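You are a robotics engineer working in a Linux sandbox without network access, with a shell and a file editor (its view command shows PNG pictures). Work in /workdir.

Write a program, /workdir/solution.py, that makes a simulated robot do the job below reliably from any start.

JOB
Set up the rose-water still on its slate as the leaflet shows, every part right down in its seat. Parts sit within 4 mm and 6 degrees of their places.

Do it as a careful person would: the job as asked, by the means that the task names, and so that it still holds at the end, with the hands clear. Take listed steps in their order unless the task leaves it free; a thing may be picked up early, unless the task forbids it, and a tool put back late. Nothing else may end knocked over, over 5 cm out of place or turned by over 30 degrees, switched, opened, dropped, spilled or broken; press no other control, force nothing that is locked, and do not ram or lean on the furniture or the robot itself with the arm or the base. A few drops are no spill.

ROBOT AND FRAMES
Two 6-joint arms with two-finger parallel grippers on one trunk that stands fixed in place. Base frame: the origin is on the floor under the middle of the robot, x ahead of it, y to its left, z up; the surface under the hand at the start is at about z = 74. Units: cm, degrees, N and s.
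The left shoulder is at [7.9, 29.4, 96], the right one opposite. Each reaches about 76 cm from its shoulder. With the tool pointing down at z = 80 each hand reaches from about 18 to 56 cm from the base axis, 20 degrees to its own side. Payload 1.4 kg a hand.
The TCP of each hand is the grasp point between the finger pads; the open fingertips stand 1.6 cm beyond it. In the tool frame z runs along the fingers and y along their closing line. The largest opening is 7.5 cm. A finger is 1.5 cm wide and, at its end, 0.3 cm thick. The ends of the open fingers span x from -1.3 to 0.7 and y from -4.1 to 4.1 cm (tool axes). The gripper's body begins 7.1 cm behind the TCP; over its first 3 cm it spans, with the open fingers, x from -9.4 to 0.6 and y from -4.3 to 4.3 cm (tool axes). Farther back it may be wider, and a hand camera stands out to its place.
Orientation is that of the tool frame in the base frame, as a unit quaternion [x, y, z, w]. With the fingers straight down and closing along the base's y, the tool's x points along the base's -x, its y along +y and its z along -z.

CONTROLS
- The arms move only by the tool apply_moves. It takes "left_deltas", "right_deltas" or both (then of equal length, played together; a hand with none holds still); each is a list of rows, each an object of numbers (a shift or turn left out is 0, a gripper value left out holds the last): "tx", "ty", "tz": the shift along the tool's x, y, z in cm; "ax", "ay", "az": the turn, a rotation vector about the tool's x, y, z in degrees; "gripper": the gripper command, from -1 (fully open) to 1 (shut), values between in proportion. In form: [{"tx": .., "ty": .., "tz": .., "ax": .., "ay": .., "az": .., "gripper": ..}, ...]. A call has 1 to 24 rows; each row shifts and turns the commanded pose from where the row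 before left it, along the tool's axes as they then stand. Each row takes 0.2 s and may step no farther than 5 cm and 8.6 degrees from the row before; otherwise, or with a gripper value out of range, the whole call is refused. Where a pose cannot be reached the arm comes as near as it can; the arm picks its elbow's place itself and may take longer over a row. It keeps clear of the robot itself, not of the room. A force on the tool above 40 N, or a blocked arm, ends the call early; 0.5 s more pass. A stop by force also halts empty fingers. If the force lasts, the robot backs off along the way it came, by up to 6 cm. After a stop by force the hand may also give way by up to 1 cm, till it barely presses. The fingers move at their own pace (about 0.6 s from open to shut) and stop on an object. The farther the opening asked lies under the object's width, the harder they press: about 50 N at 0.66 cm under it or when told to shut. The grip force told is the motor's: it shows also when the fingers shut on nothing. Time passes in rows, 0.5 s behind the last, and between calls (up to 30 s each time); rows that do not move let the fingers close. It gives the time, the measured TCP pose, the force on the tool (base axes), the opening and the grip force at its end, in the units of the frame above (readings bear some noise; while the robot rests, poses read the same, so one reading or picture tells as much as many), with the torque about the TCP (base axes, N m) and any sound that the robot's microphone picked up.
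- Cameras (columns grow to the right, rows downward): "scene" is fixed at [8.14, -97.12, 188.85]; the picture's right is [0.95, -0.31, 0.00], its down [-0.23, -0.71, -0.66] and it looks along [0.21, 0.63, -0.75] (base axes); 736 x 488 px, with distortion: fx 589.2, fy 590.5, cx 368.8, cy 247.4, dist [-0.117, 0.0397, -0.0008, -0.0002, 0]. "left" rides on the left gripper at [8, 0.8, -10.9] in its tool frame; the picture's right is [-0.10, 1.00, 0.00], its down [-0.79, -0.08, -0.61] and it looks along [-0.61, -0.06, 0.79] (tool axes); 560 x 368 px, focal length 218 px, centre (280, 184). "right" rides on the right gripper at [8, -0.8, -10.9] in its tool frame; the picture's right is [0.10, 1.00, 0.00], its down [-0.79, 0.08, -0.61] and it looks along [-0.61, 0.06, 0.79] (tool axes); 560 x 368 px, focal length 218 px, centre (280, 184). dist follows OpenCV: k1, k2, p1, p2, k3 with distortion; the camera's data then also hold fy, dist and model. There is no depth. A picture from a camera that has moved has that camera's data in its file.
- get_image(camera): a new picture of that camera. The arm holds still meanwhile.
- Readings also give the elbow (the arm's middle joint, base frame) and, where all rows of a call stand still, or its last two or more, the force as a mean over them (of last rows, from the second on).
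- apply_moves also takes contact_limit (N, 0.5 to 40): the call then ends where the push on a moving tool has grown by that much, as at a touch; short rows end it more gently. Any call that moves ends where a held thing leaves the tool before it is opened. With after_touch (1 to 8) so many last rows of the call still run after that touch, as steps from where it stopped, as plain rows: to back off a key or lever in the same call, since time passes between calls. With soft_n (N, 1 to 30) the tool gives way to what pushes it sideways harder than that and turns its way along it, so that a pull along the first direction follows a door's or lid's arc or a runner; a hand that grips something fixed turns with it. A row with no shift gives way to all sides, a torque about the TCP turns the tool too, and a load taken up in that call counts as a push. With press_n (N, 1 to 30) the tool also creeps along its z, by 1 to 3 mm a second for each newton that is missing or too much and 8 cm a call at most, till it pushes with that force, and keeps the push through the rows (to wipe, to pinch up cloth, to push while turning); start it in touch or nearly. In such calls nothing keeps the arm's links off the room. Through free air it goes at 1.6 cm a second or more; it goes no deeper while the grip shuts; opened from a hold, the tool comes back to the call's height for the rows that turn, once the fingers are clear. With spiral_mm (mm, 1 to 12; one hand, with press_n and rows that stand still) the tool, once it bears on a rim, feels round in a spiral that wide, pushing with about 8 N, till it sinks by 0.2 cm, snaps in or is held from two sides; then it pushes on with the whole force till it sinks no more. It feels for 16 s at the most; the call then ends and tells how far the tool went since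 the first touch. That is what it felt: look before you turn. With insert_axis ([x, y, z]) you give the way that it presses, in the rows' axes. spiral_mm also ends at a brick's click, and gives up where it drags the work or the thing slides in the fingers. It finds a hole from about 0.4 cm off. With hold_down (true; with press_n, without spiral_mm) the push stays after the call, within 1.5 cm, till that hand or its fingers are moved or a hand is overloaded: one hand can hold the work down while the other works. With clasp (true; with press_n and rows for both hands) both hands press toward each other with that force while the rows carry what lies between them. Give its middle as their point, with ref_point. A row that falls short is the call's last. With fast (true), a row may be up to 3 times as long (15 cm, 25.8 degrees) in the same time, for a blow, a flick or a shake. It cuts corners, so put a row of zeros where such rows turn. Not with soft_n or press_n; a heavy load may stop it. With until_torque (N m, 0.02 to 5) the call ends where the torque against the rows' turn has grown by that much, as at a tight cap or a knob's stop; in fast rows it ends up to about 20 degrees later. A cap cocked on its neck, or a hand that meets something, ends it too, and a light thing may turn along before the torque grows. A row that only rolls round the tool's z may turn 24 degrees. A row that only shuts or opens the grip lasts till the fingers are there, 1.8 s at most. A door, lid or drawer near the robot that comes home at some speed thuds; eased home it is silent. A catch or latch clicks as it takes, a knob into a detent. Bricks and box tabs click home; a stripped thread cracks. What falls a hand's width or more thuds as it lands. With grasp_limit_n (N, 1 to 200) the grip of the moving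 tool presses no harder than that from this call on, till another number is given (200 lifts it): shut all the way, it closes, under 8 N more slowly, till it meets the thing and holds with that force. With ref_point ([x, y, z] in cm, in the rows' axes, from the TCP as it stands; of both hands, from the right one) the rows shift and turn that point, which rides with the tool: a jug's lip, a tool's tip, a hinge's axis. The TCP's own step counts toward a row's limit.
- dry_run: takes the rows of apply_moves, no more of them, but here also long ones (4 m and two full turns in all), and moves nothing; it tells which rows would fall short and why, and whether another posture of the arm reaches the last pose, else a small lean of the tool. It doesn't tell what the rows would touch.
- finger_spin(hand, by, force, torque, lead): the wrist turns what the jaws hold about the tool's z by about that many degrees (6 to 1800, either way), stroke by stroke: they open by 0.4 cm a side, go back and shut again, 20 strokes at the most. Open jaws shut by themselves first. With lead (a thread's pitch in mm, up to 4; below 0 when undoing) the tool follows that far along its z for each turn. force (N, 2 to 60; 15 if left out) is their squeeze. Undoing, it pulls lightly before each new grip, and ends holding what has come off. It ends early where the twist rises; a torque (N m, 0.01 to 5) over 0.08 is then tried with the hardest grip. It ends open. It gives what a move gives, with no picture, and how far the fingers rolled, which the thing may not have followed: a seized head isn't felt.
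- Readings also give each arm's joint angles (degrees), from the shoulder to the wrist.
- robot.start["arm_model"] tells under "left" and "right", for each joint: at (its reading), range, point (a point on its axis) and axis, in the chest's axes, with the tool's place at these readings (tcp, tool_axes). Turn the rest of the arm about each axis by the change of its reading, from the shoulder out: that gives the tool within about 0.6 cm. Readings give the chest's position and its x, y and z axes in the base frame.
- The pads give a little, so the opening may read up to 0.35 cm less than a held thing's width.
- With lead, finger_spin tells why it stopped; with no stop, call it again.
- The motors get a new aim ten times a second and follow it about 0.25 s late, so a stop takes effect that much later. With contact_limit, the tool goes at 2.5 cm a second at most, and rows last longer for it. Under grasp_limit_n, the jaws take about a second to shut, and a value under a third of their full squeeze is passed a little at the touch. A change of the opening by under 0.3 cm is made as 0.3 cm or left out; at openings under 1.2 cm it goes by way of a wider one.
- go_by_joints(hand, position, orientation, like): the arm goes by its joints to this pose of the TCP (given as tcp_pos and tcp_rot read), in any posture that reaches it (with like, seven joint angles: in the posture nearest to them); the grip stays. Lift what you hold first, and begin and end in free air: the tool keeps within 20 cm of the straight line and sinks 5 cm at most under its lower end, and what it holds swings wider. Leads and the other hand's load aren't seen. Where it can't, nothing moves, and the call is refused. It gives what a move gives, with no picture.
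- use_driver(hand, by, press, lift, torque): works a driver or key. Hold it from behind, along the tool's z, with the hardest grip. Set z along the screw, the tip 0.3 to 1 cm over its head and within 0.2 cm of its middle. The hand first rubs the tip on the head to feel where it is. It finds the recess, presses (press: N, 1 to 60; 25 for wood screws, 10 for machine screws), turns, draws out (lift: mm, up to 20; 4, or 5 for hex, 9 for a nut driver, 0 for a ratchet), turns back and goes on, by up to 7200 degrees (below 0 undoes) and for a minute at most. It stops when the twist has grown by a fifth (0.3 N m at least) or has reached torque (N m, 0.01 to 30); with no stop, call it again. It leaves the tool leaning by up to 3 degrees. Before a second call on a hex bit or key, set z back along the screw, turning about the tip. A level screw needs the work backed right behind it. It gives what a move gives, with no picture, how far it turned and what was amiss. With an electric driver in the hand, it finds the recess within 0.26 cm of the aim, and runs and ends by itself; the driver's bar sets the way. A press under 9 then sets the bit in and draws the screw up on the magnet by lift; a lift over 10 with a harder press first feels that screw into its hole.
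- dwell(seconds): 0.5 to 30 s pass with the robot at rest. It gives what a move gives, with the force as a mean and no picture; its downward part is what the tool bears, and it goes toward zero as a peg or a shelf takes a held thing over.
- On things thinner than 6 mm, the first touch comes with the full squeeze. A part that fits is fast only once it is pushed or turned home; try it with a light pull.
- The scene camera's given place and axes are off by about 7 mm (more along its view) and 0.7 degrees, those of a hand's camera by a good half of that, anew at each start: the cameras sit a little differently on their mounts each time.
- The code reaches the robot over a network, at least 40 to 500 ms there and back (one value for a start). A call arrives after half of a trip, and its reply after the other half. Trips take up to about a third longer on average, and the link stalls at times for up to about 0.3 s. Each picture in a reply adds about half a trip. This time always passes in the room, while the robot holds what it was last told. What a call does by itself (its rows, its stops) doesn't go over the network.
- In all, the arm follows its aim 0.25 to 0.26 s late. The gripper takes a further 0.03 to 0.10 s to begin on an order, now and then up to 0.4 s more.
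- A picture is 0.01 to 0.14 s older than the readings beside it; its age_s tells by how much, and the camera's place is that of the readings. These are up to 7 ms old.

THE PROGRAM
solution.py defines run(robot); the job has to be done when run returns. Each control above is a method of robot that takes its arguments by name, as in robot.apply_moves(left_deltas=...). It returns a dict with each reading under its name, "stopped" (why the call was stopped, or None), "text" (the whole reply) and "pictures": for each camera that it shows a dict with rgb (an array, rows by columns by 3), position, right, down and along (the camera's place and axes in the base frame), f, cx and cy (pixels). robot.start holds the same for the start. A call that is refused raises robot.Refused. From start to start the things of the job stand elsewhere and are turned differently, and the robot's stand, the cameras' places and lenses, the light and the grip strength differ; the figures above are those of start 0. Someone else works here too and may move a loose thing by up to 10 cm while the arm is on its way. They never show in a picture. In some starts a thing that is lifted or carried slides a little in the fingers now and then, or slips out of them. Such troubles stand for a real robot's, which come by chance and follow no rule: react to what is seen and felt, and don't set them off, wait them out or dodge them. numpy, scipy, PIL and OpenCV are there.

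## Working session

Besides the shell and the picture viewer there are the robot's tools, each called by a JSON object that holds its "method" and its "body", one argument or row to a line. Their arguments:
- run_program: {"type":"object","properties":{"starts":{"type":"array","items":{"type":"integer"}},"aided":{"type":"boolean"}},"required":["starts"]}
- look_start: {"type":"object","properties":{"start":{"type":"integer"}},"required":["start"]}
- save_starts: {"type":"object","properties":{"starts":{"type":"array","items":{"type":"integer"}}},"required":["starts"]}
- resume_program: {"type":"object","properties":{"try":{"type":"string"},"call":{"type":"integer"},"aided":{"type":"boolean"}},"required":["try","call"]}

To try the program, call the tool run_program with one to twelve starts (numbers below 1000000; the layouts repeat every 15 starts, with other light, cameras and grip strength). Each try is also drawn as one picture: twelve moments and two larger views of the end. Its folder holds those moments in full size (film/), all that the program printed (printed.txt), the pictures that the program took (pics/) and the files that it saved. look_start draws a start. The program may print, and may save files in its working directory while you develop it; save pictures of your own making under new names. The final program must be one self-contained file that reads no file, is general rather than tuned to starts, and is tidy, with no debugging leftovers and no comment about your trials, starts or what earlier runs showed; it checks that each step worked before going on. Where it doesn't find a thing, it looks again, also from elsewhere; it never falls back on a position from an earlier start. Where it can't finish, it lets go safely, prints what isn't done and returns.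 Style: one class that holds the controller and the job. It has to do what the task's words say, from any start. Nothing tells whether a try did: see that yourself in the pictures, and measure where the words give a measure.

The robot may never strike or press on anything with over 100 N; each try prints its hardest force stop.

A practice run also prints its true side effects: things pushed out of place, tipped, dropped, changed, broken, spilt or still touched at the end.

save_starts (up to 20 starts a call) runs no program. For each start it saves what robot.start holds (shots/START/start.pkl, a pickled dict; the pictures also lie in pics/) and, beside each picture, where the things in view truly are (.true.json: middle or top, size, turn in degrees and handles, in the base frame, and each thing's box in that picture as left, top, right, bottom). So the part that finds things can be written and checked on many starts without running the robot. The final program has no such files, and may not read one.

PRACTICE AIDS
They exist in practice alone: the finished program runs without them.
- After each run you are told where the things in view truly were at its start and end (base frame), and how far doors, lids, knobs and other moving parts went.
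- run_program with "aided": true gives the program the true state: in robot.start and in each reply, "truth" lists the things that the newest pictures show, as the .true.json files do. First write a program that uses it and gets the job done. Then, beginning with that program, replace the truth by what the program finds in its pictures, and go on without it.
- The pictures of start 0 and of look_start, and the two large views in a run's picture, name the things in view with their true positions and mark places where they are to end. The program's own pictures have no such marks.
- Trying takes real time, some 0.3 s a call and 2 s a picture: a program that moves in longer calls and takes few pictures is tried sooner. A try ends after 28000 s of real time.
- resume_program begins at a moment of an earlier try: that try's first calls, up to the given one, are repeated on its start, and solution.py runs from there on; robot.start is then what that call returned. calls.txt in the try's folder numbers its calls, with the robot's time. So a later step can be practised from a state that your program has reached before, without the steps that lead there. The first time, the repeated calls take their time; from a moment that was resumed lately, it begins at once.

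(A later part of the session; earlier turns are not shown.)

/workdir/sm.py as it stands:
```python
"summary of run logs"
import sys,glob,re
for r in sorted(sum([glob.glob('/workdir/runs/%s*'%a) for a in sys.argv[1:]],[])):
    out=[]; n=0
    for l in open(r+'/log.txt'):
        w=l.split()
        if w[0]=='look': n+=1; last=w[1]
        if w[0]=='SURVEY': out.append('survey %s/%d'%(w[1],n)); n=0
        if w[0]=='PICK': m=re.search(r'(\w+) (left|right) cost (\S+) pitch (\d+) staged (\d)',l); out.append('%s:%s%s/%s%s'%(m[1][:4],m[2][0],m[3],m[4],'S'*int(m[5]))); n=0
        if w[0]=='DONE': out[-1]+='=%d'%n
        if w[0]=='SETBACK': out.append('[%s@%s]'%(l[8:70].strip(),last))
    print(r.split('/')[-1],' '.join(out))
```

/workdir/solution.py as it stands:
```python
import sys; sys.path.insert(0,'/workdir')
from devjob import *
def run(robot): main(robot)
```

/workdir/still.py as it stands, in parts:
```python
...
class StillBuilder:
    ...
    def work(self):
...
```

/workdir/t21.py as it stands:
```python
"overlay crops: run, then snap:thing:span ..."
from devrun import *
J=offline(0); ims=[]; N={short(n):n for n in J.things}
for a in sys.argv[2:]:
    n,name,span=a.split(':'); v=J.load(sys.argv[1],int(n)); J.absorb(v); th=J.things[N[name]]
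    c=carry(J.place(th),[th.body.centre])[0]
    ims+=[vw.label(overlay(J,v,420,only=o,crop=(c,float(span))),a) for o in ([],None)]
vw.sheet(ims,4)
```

{"method": "run_program", "body": {
  "starts": [0,1,2,3],
  "aided": true
}}

```text
start 0: the program ran to its end; ended at 1305 s after 694 calls; force stops 0; side effects: none; picture: runs/017_start0/film.png
truly, at the start (base frame, cm): spirit burner middle [34.0, 17.0, 75.6], turned -85.0 degrees; wick holder middle [66.5, -20.5, 77.9], turned -90.0 degrees; black stove ring middle [60.6, 25.6, 78.0], turned 0.0 degrees; copper boiler middle [46.6, 43.3, 78.4], turned -141.0 degrees; petal sieve middle [46.0, 23.6, 75.4], turned 92.0 degrees; petal column middle [63.4, 49.8, 76.9], turned 87.0 degrees; copper helmet middle [35.5, 27.7, 77.4], turned -86.0 degrees; receiving bottle middle [37.2, -37.7, 77.3], turned 175.0 degrees; steel drip cone middle [44.2, -33.0, 75.9], turned 127.0 degrees; black tripod middle [42.7, -49.6, 79.9], turned -137.0 degrees; cooler pot middle [33.3, -14.9, 77.8], turned -178.0 degrees; cooling coil middle [51.9, -24.0, 79.9], turned -92.0 degrees; vapour pipe middle [38.3, 2.2, 79.7], turned -65.0 degrees; dial thermometer middle [65.9, -4.0, 75.5], turned -69.0 degrees; stepped rest middle [38.3, 2.2, 77.4], turned -65.0 degrees; slate base middle [54.8, 0.0, 75.3], turned -90.0 degrees
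truly, at the end (base frame, cm): black stove ring middle [54.9, 7.5, 79.8], turned -8.0 degrees; copper boiler middle [54.9, 7.5, 87.2], turned 90.0 degrees; petal column middle [54.9, 7.5, 93.7], turned 45.0 degrees; copper helmet middle [55.0, 7.4, 99.2], turned -115.0 degrees; receiving bottle middle [54.9, -8.5, 79.1], turned -145.0 degrees; steel drip cone middle [55.0, -8.3, 82.5], turned 157.0 degrees; black tripod middle [54.9, -8.5, 81.7], turned -90.0 degrees; cooler pot middle [54.8, -8.5, 90.8], turned -175.0 degrees; cooling coil middle [54.8, -8.5, 91.7], turned -78.0 degrees; vapour pipe middle [54.9, -0.6, 101.5], turned -91.0 degrees; dial thermometer middle [55.0, 7.4, 106.6], turned -124.0 degrees; stepped rest middle [38.2, 2.3, 77.4], turned -65.0 degrees
Setback: the dial thermometer can't be seated as it is held.
Setback: the dial thermometer can't be seated as it is held.
Giving up: the dial thermometer could not be seated.
Not seated: dial thermometer.
CHECK ['ther [ 0.2 -0.1  0.6] tilt 0'] looks 284

start 1: the program ran to its end; ended at 1825 s after 961 calls; force stops 0; side effects: none; picture: runs/017_start1/film.png
truly, at the start (base frame, cm): spirit burner middle [35.9, 48.1, 75.6], turned 105.0 degrees; wick holder middle [61.8, -17.0, 77.9], turned -90.0 degrees; black stove ring middle [58.6, 28.6, 78.0], turned -87.0 degrees; copper boiler middle [49.2, 51.5, 78.4], turned 0.0 degrees; petal sieve middle [47.7, 36.0, 75.4], turned 107.0 degrees; petal column middle [64.2, 40.6, 76.9], turned 36.0 degrees; copper helmet middle [35.4, 29.4, 77.4], turned 101.0 degrees; receiving bottle middle [52.3, -36.1, 77.3], turned -1.0 degrees; steel drip cone middle [69.4, -25.2, 75.9], turned -57.0 degrees; black tripod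 middle [39.8, -38.6, 79.9], turned 114.0 degrees; cooler pot middle [36.3, -24.8, 77.8], turned 83.0 degrees; cooling coil middle [67.9, -36.2, 79.9], turned 8.0 degrees; vapour pipe middle [38.0, 6.9, 79.7], turned -72.0 degrees; dial thermometer middle [67.7, -16.7, 75.5], turned 88.0 degrees; stepped rest middle [38.0, 6.9, 77.4], turned -72.0 degrees; slate base middle [54.8, 5.0, 75.3], turned -90.0 degrees
truly, at the end (base frame, cm): spirit burner middle [54.8, 12.5, 77.4], turned 54.0 degrees; black stove ring middle [54.9, 12.5, 79.8], turned -109.0 degrees; copper boiler middle [54.7, 12.4, 87.2], turned -91.0 degrees; petal column middle [54.7, 12.5, 93.7], turned 4.0 degrees; copper helmet middle [54.7, 12.4, 99.2], turned 90.0 degrees; receiving bottle middle [54.8, -3.5, 79.1], turned 100.0 degrees; steel drip cone middle [54.8, -3.4, 82.5], turned -27.0 degrees; black tripod middle [54.9, -3.5, 81.7], turned 150.0 degrees; cooler pot middle [54.9, -3.5, 90.8], turned 97.0 degrees; cooling coil middle [54.9, -3.6, 91.7], turned 32.0 degrees; vapour pipe middle [54.8, 4.3, 101.5], turned -90.0 degrees; dial thermometer middle [54.8, 12.3, 106.6], turned 8.0 degrees; stepped rest middle [37.8, 7.0, 77.4], turned -72.0 degrees; drilled rest middle [61.7, -26.8, 75.7], turned -89.0 degrees
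Giving up: the dial thermometer could not be seated.
Not seated: dial thermometer.
CHECK ['ther [ 0.  -0.2  0.6] tilt 0'] looks 398

start 2: the program crashed; ended at 1988 s after 1108 calls; force stops 0; side effects: none; picture: runs/017_start2/film.png
truly, at the start (base frame, cm): spirit burner middle [37.9, 6.1, 75.6], turned -25.0 degrees; wick holder middle [66.8, -32.0, 77.9], turned -90.0 degrees; black stove ring middle [67.0, 13.6, 78.0], turned -14.0 degrees; copper boiler middle [41.1, 33.5, 78.4], turned 150.0 degrees; petal sieve middle [50.7, 13.7, 75.4], turned 89.0 degrees; petal column middle [59.1, 30.0, 76.9], turned -16.0 degrees; copper helmet middle [39.4, 15.5, 77.4], turned -81.0 degrees; receiving bottle middle [39.2, -31.1, 77.3], turned 178.0 degrees; steel drip cone middle [73.1, -25.1, 75.9], turned -27.0 degrees; black tripod middle [46.2, -49.0, 79.9], turned -87.0 degrees; cooler pot middle [50.3, -34.1, 77.8], turned 53.0 degrees; cooling coil middle [58.9, -60.7, 79.9], turned -142.0 degrees; vapour pipe middle [40.5, -9.7, 79.7], turned -104.0 degrees; dial thermometer middle [62.0, -48.7, 75.0], turned 127.0 degrees
truly, at the end (base frame, cm): spirit burner middle [59.8, -2.4, 77.4], turned -6.0 degrees; black stove ring middle [59.8, -2.5, 79.8], turned -9.0 degrees; copper boiler middle [59.9, -2.6, 87.2], turned 88.0 degrees; petal column middle [59.8, -2.6, 93.7], turned -46.0 degrees; copper helmet middle [57.6, -3.8, 100.0], turned -84.0 degrees; receiving bottle middle [59.9, -18.5, 79.1], turned 132.0 degrees; steel drip cone middle [60.0, -18.5, 82.5], turned -19.0 degrees; black tripod middle [59.8, -18.6, 81.7], turned -90.0 degrees; cooler pot middle [59.8, -18.6, 90.8], turned 81.0 degrees; cooling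 coil middle [59.8, -18.7, 91.7], turned -63.0 degrees; vapour pipe middle [40.4, -9.6, 79.7], turned -105.0 degrees; dial thermometer middle [62.0, -48.7, 75.0], turned 127.0 degrees; stepped rest middle [40.5, -9.7, 77.4], turned -105.0 degrees
ve isn't where it was.
Setback: the right arm was stopped: row 1 steps farther than a row can; nothing moved.
Setback: the right arm was stopped: row 1 steps farther than a row can; nothing moved.
Setback: the right hand can't reach there.
Setback: the cooling coil can't be seated as it is held.
Setback: no clear way for the right arm.
Setback: no clear way for the right arm.
Setback: the copper helmet won't go into its seat.
Setback: the copper helmet won't go into its seat.
Setback: the copper helmet isn't where it was.
CHECK ['helm [-2.2 -1.3  0.8] tilt 0', 'pipe [-19.4   0.9 -21.8] tilt 0', 'ther [  2.2 -46.2 -32.3] tilt 52'] looks 500
Traceback (most recent call last):
  File "solution.py", line 3, in run
    def run(robot): main(robot)
                    ~~~~^^^^^^^
  File "/workdir/devjob.py", line 55, in main
    try: J.work()
         ~~~~~~^^
  File "/workdir/still.py", line 1732, in work
    self.move(self.things[name], early)
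    ~~~~~~~~~^^^^^^^^^^^^^^^^^^^^^^^^^^
  File "/workdir/still.py", line 1693, in move
    self.find_lost()
    ~~~~~~~~~~~~~~^^
  File "/workdir/still.py", line 1160, in find_lost
    self.comb(views)
    ~~~~~~~~~^^^^^^^
  File "/workdir/still.py", line 1137, in comb
    closer = self.inspect(tried[-1] + 2 * Z)
  File "/workdir/still.py", line 1096, in inspect
    for q in self.viewpoints(arm, target, [58, 45, 70], [33, 40, 48], self.other_balls(arm))[:60]:
             ~~~~~~~~~~~~~~~^^^^^^^^^^^^^^^^^^^^^^^^^^^^^^^^^^^^^^^^^^^^^^^^^^^^^^^^^^^^^^^^
  File "/workdir/still.py", line 1416, in viewpoints
    room = self.gaps(arm, q, 0.5, world, others=others)[0].min(1)
           ~~~~~~~~~^^^^^^^^^^^^^^^^^^^^^^^^^^^^^^^^^^^
  File "/workdir/still.py", line 1202, in gaps
    gaps = self.free_space(balls[..., :3], world, others) - balls[..., 3]
           ~~~~~~~~~~~~~~~^^^^^^^^^^^^^^^^^^^^^^^^^^^^^^^
  File "/workdir/still.py", line 1185, in free_space
    low, high = flat.min(0), flat.max(0)
                ~~~~~~~~^^^
ValueError: zero-size array to reduction operation minimum which has no identity

start 3: the program crashed; ended at 578 s after 309 calls; force stops 0; side effects: none; picture: runs/017_start3/film.png
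truly, at the start (base frame, cm): spirit burner middle [38.4, 30.8, 75.6], turned -94.0 degrees; wick holder middle [63.3, -12.7, 77.9], turned -89.0 degrees; black stove ring middle [65.4, 35.2, 78.0], turned -88.0 degrees; copper boiler middle [47.7, 62.5, 78.4], turned 159.0 degrees; petal sieve middle [45.1, 40.2, 75.4], turned 127.0 degrees; petal column middle [60.3, 47.9, 76.9], turned 118.0 degrees; copper helmet middle [33.6, 39.9, 77.4], turned -87.0 degrees; receiving bottle middle [36.9, -8.6, 77.3], turned 36.0 degrees; steel drip cone middle [71.1, -21.8, 75.9], turned -108.0 degrees; black tripod middle [50.8, -35.8, 79.9], turned -42.0 degrees; cooler pot middle [49.1, -13.4, 77.8], turned -167.0 degrees; cooling coil middle [67.2, -46.8, 78.3], turned -88.0 degrees; vapour pipe middle [36.8, 12.9, 79.7], turned -102.0 degrees; dial thermometer middle [37.0, -19.4, 75.5], turned -143.0 degrees; stepped rest middle [36.8, 12.9, 77.4], turned -102.0 degrees; slate base middle [54.8, 10.0, 75.3], turned -90.0 degrees
truly, at the end (base frame, cm): black stove ring middle [54.8, 17.5, 79.8], turned -117.0 degrees; copper boiler middle [54.9, 17.5, 87.2], turned 89.0 degrees; petal sieve middle [39.9, 46.9, 75.4], turned 126.0 degrees; petal column middle [60.3, 47.9, 76.9], turned 118.0 degrees; copper helmet middle [33.6, 39.9, 77.4], turned -87.0 degrees; black tripod middle [54.8, 1.6, 81.7], turned 30.0 degrees; cooler pot middle [54.9, 1.6, 90.8], turned -164.0 degrees; cooling coil middle [67.2, -46.8, 78.3], turned -88.0 degrees; vapour pipe middle [36.8, 12.9, 79.7], turned -102.0 degrees; dial thermometer middle [37.0, -19.4, 75.5], turned -143.0 degrees; stepped rest middle [36.8, 12.9, 77.4], turned -102.0 degrees
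Setback: the petal sieve isn't where it was.
CHECK ['siev [-14.9  29.4 -15.8] tilt 0', 'coil [ 12.4 -48.3 -14.3] tilt 126', 'colu [  5.5  30.4 -16.8] tilt 0', 'helm [-21.2  22.4 -21.8] tilt 0', 'pipe [-18.    3.4 -21.8] tilt 0', 'ther [-17.8 -36.9 -30.4] tilt 0'] looks 129
Traceback (most recent call last):
  File "solution.py", line 3, in run
    def run(robot): main(robot)
                    ~~~~^^^^^^^
  File "/workdir/devjob.py", line 55, in main
    try: J.work()
         ~~~~~~^^
  File "/workdir/still.py", line 1732, in work
    self.move(self.things[name], early)
    ~~~~~~~~~^^^^^^^^^^^^^^^^^^^^^^^^^^
  File "/workdir/still.py", line 1693, in move
    self.find_lost()
    ~~~~~~~~~~~~~~^^
  File "/workdir/still.py", line 1154, in find_lost
    self.search([self.things[name]], self.inspect(self.lost[name] + 2 * Z, 4), self.lost[name], fallen=True)
                                     ~~~~~~~~~~~~^^^^^^^^^^^^^^^^^^^^^^^^^^^^
  File "/workdir/still.py", line 1096, in inspect
    for q in self.viewpoints(arm, target, [58, 45, 70], [33, 40, 48], self.other_balls(arm))[:60]:
             ~~~~~~~~~~~~~~~^^^^^^^^^^^^^^^^^^^^^^^^^^^^^^^^^^^^^^^^^^^^^^^^^^^^^^^^^^^^^^^^
  File "/workdir/still.py", line 1416, in viewpoints
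    room = self.gaps(arm, q, 0.5, world, others=others)[0].min(1)
           ~~~~~~~~~^^^^^^^^^^^^^^^^^^^^^^^^^^^^^^^^^^^
  File "/workdir/still.py", line 1202, in gaps
    gaps = self.free_space(balls[..., :3], world, others) - balls[..., 3]
           ~~~~~~~~~~~~~~~^^^^^^^^^^^^^^^^^^^^^^^^^^^^^^^
  File "/workdir/still.py", line 1185, in free_space
    low, high = flat.min(0), flat.max(0)
                ~~~~~~~~^^^
ValueError: zero-size array to reduction operation minimum which has no identity
```

```bash
cd /workdir && python3 sm.py 017
```

```text
017_start0 survey 129/0 ther:r3.1/55S burn:l1.1/40=14 bott:r0.3/44=12 hold:r2.5/49=12 cone:r0.1/44=12 ring:l0.6/34=13 trip:r0.3/34=12 boil:l1.7/39=12 pot:r0.7/30=12 siev:l1.3/39=14 coil:r0.1/44=17 colu:l1.3/44=12 helm:l0.7/44=14 pipe:l0.4/44=14 ther:r1.3/13 [the dial thermometer can't be seated as it is held@194] [the dial thermometer can't be seated as it is held@195] ther:r1.1/13=14 ther:l0.2/49=12 ther:l0.1/49=12 ther:l0.1/49=12 ther:l0.1/50=12 ther:l0.1/49=12 ther:l0.1/49=12
017_start1 survey 126/0 burn:l0.9/39=12 bott:r0.9/40=14 hold:r2.3/50=12 cone:r1.0/50=12 ring:l0.6/29=12 trip:r0.3/35=12 boil:l1.4/39=12 pot:r0.7/34=18 siev:l1.3/40=14 coil:r0.6/51=16 coil:r0.2/49=16 coil:r0.2/49=16 coil:r0.2/49=17 coil:r0.2/49=16 coil:r0.2/49=16 coil:r0.2/49=16 colu:l1.2/39=12 helm:l0.7/35=12 pipe:l0.3/44=12 ther:r1.9/45S ther:r1.4/17=12 ther:l0.1/44=12 ther:l0.1/44=13 ther:l0.1/43=14 ther:l0.1/43=12 ther:l0.1/45=12 ther:l0.1/44=12 ther:l0.1/44=12 ther:l0.1/45=12
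017_start2 survey 124/0 burn:r1.4/44=18 bott:r0.3/45 [the right arm was stopped: stopped in row 5 (right hand): the@36] bott:r1.7/26=12 hold:r2.5/54=12 cone:r1.3/50=12 ring:l1.7/44=18 trip:r0.3/34=20 boil:l1.6/48=14 pot:r0.7/29=12 siev:r2.1/50=14 siev:r1.5/50 [the petal sieve isn't where it was@157] [the right arm was stopped: row 1 steps farther than a row can;@158] [the right arm was stopped: row 1 steps farther than a row can;@173] siev:l1.9/49=12 coil:r0.5/44 [the right hand can't reach there@274] [the cooling coil can't be seated as it is held@275] [no clear way for the right arm@276] [no clear way for the right arm@277] coil:r1.1/39=61 colu:l1.5/54=14 helm:r1.0/55 [the copper helmet won't go into its seat@409] [the copper helmet won't go into its seat@460] helm:r1.0/55 [the copper helmet isn't where it was@479]
017_start3 survey 122/0 burn:l1.0/35=12 bott:l0.5/44=14 hold:r2.8/50=14 cone:r1.4/50=12 ring:l0.9/39=14 trip:r0.5/35=12 boil:l1.3/44=12 pot:r0.9/34=20 siev:l1.3/34 [the petal sieve isn't where it was@126]
```

```bash
cd /workdir
grep -n -A26 'INSERT dial' runs/017_start0/log.txt | sed -n '1,48p' | cut -c1-130; python3 t21.py runs/017_start0 205:ther:8 206:ther:8 211:ther:8 212:ther:8
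```

```text
384:INSERT dial thermometer
385-SETBACK the dial thermometer can't be seated as it is held
386- look 195 r 0.68/39  true c[36.7, -26.4, 79.1] foot 76.2 tilt 52
387:INSERT dial thermometer
388-SETBACK the dial thermometer can't be seated as it is held
389- look 196 r 0.68/39  true c[36.7, -26.4, 79.1] foot 76.2 tilt 52
390-SET_DOWN dial thermometer [ 36.75 -26.    74.16] [0.8  0.   0.59]
391- look 197 r 0.70/39  true c[36.4, -26.6, 79.1] foot 76.2 tilt 60
392-  glide err [0.05 0.   0.02] 0.2 
393-  glide err [ 0.03 -0.06  0.33] 0.4 
394-  glide err [-0.02 -0.07  0.06] 0.2 
395- look 198 r 0.58/49  true c[36.2, -26.7, 75.0] foot 72.1 tilt 52
396-PICK dial thermometer right cost 1.1 pitch 13 staged 0 t=941
397- look 199 r 0.53/40  true c[36.2, -26.7, 75.0] foot 72.1 tilt 52
398-  glide err [-0.13 -0.1  -0.12] 0.1 
399- look 200 r 0.56/48  true c[36.2, -26.7, 75.0] foot 72.1 tilt 52
400-  glide err [-0.06  0.07 -0.1 ] 0.5 
401- look 201 r 0.57/59  true c[36.2, -26.7, 75.0] foot 72.1 tilt 52
402-  glide err [ 0.16 -0.07  0.05] 0.3 
403- look 202 r 0.68/54  true c[36.3, -26.7, 79.1] foot 76.2 tilt 52
404- width 3.38 gap 3.5
405:INSERT dial thermometer
406- look 203 r 0.69/54 off [ 0.07 -0.09  4.46] tilt 0.2 true c[54.9, 7.3, 110.5] foot 108.9 tilt 1
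407- look 204 l 0.65/28 off [ 0.   -0.18  4.4 ] tilt 0.6 true c[54.9, 7.3, 110.5] foot 108.9 tilt 1
408-  glide err [-0.07 -0.01  0.31] 0.7 off [-0.04  0.01  4.12] tilt 0.5
409-  glide err [-0.06 -0.03  0.44] 0.1 off [-0.06 -0.02  3.34] tilt 0.2
410- look 205 r 0.69/55 off [0.01 0.09 3.42] tilt 0.3 true c[54.9, 7.6, 109.5] foot 107.9 tilt 0
411- look 206 l 0.66/25 off [0.03 0.1  3.42] tilt 0.2 true c[54.9, 7.6, 109.5] foot 107.9 tilt 0
412-  glide err [ 0.07 -0.06 -0.25] 0.5 off [ 0.05 -0.07  2.15] tilt 0.7
413-  glide err [0.14 0.18 0.61] 1.0 off [0.18 0.21 1.92] tilt 0.8
414- look 207 r 0.70/53 off [0.23 0.26 2.02] tilt 0.5 true c[55.2, 7.8, 108.1] foot 106.5 tilt 0
415- look 208 l 0.62/25 off [0.22 0.25 2.03] tilt 0.7 true c[55.2, 7.8, 108.1] foot 106.5 tilt 0
416-  glide err [ 0.3   0.05 -0.28] 0.2 off [-0.14 -0.45  0.83] tilt 0.5
417- look 209 r 0.65/44 off [-0.17 -0.23  0.9 ] tilt 0.8 true c[54.7, 7.5, 107.0] foot 105.4 tilt 1 helm:0.19/56
418- look 210 l 0.66/15 off [-0.13 -0.22  0.88] tilt 1.1 true c[54.7, 7.5, 107.0] foot 105.4 tilt 1
419-  glide err [0.11 0.15 0.77] 0.9 off [0.15 0.17 0.38] tilt 0.7
420-  glide err [ 0.13  0.03 -0.24] 0.3 off [0.15 0.17 0.38] tilt 0.7
421- look 211 r 0.57/31 off [0.01 0.   0.49] tilt 0.3 true c[54.9, 7.6, 106.6] foot 105.0 tilt 0
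422- look 212 l 0.72/41 off [0.04 0.02 0.49] tilt 0.2 true c[54.9, 7.6, 106.6] foot 105.0 tilt 0
423-DONE dial thermometer off [0.04 0.02 0.49] tilt 0.2
424-PICK dial thermometer left cost 0.2 pitch 49 staged 0 t=994
425- look 213 l 0.65/39  true c[54.9, 7.6, 106.6] foot 105.0 tilt 0
426-  glide err [-0.1   0.24 -0.1 ] 0.5 
427- look 214 l 0.60/44  true c[54.9, 7.6, 106.6] foot 105.0 tilt 0
428-  glide err [ 0.21 -0.03  0.08] 0.4 
429- look 215 l 0.71/43  true c[54.9, 7.6, 106.6] foot 105.0 tilt 0
430-  glide err [ 0.05  0.01 -0.  ] 0.2 
431- look 216 l 0.71/43  true c[55.0, 7.7, 110.5] foot 109.0 tilt 0
```

View /workdir/v/a.png

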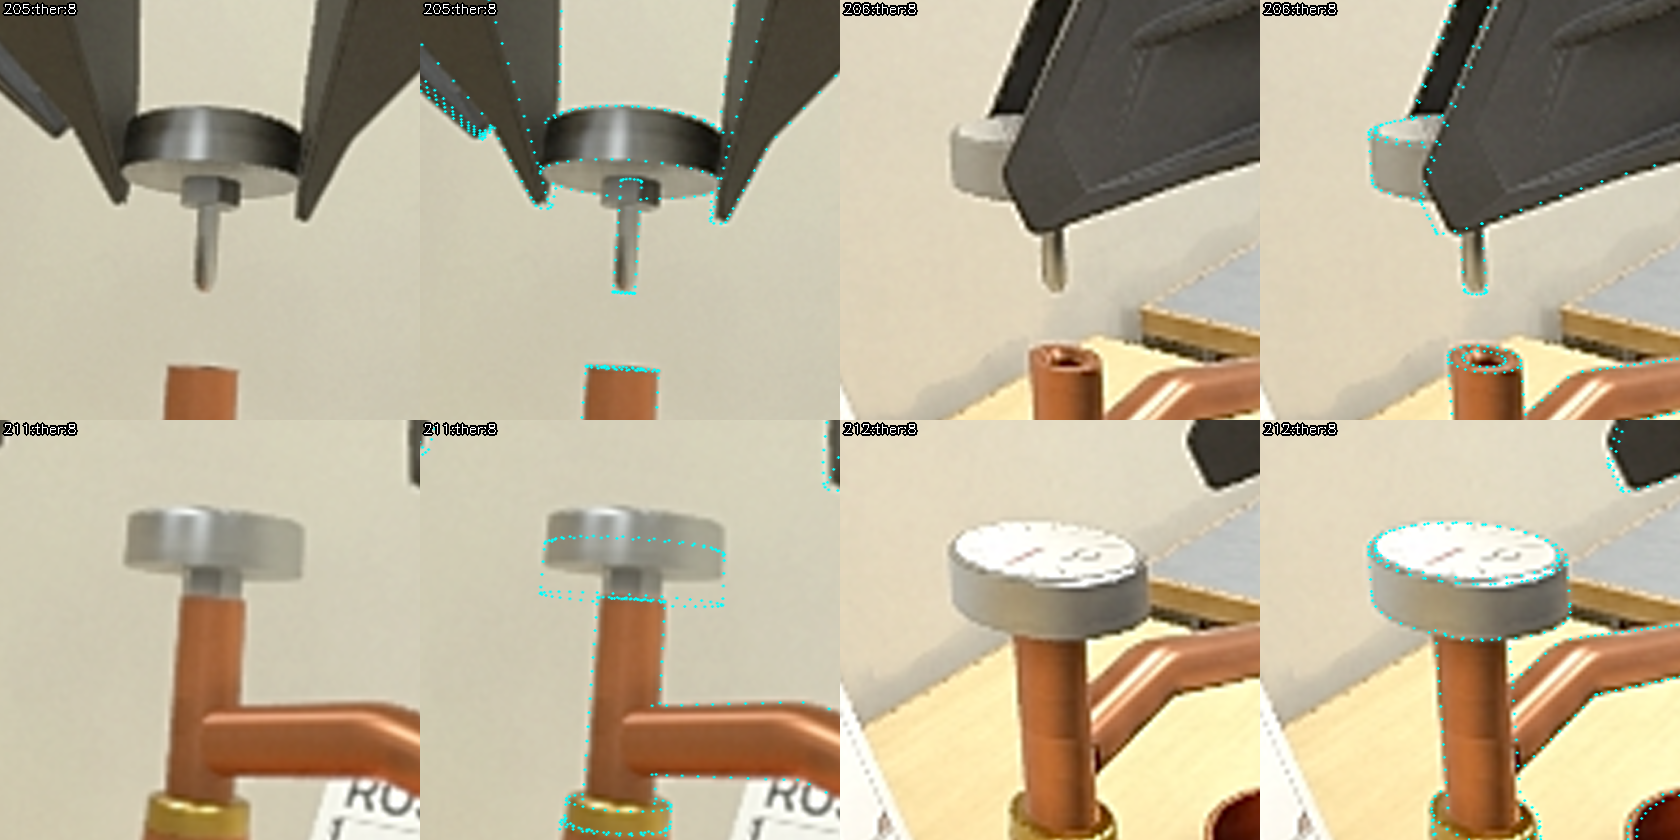

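```bash
cd /workdir && ls && wc -l src/*.py && cat build.py
```

```text
__pycache__
ba.py
build.py
calib.py
cams005.pkl
colours.pkl
dev.py
devjob.py
devrun.py
ed.py
ex1.py
exlib.py
geo.py
kin.py
lay.py
models0.py
models1.py
o1.txt
o2.txt
old
pics
pl.py
poses005.pkl
runs
shots
sm.py
solution.py
src
start0
still.py
t1.out
t1.py
t10.py
t11.py
t12.py
t13.py
t14.py
t15.py
t16.py
t17.py
t18.py
t19.py
t2.py
t20.py
t21.py
t22.py
t23.py
t3.py
t4.py
t5.py
t6.py
t7.py
t8.py
t9.py
v
vw.py
  230 src/a_geo.py
   84 src/b_models.py
   84 src/c_arm.py
  169 src/d_image.py
   85 src/e_grips.py
  131 src/f_class.py
  149 src/g_see.py
  230 src/h_find.py
  260 src/i_plan.py
   86 src/j_move.py
  230 src/k_job.py
    3 src/z_run.py
 1741 total
import glob,sys
code=''.join(open(f).read() for f in sorted(glob.glob('/workdir/src/*.py')))
open('/workdir/still.py','w').write(code)
if 'final' in sys.argv: open('/workdir/solution.py','w').write(code)
```

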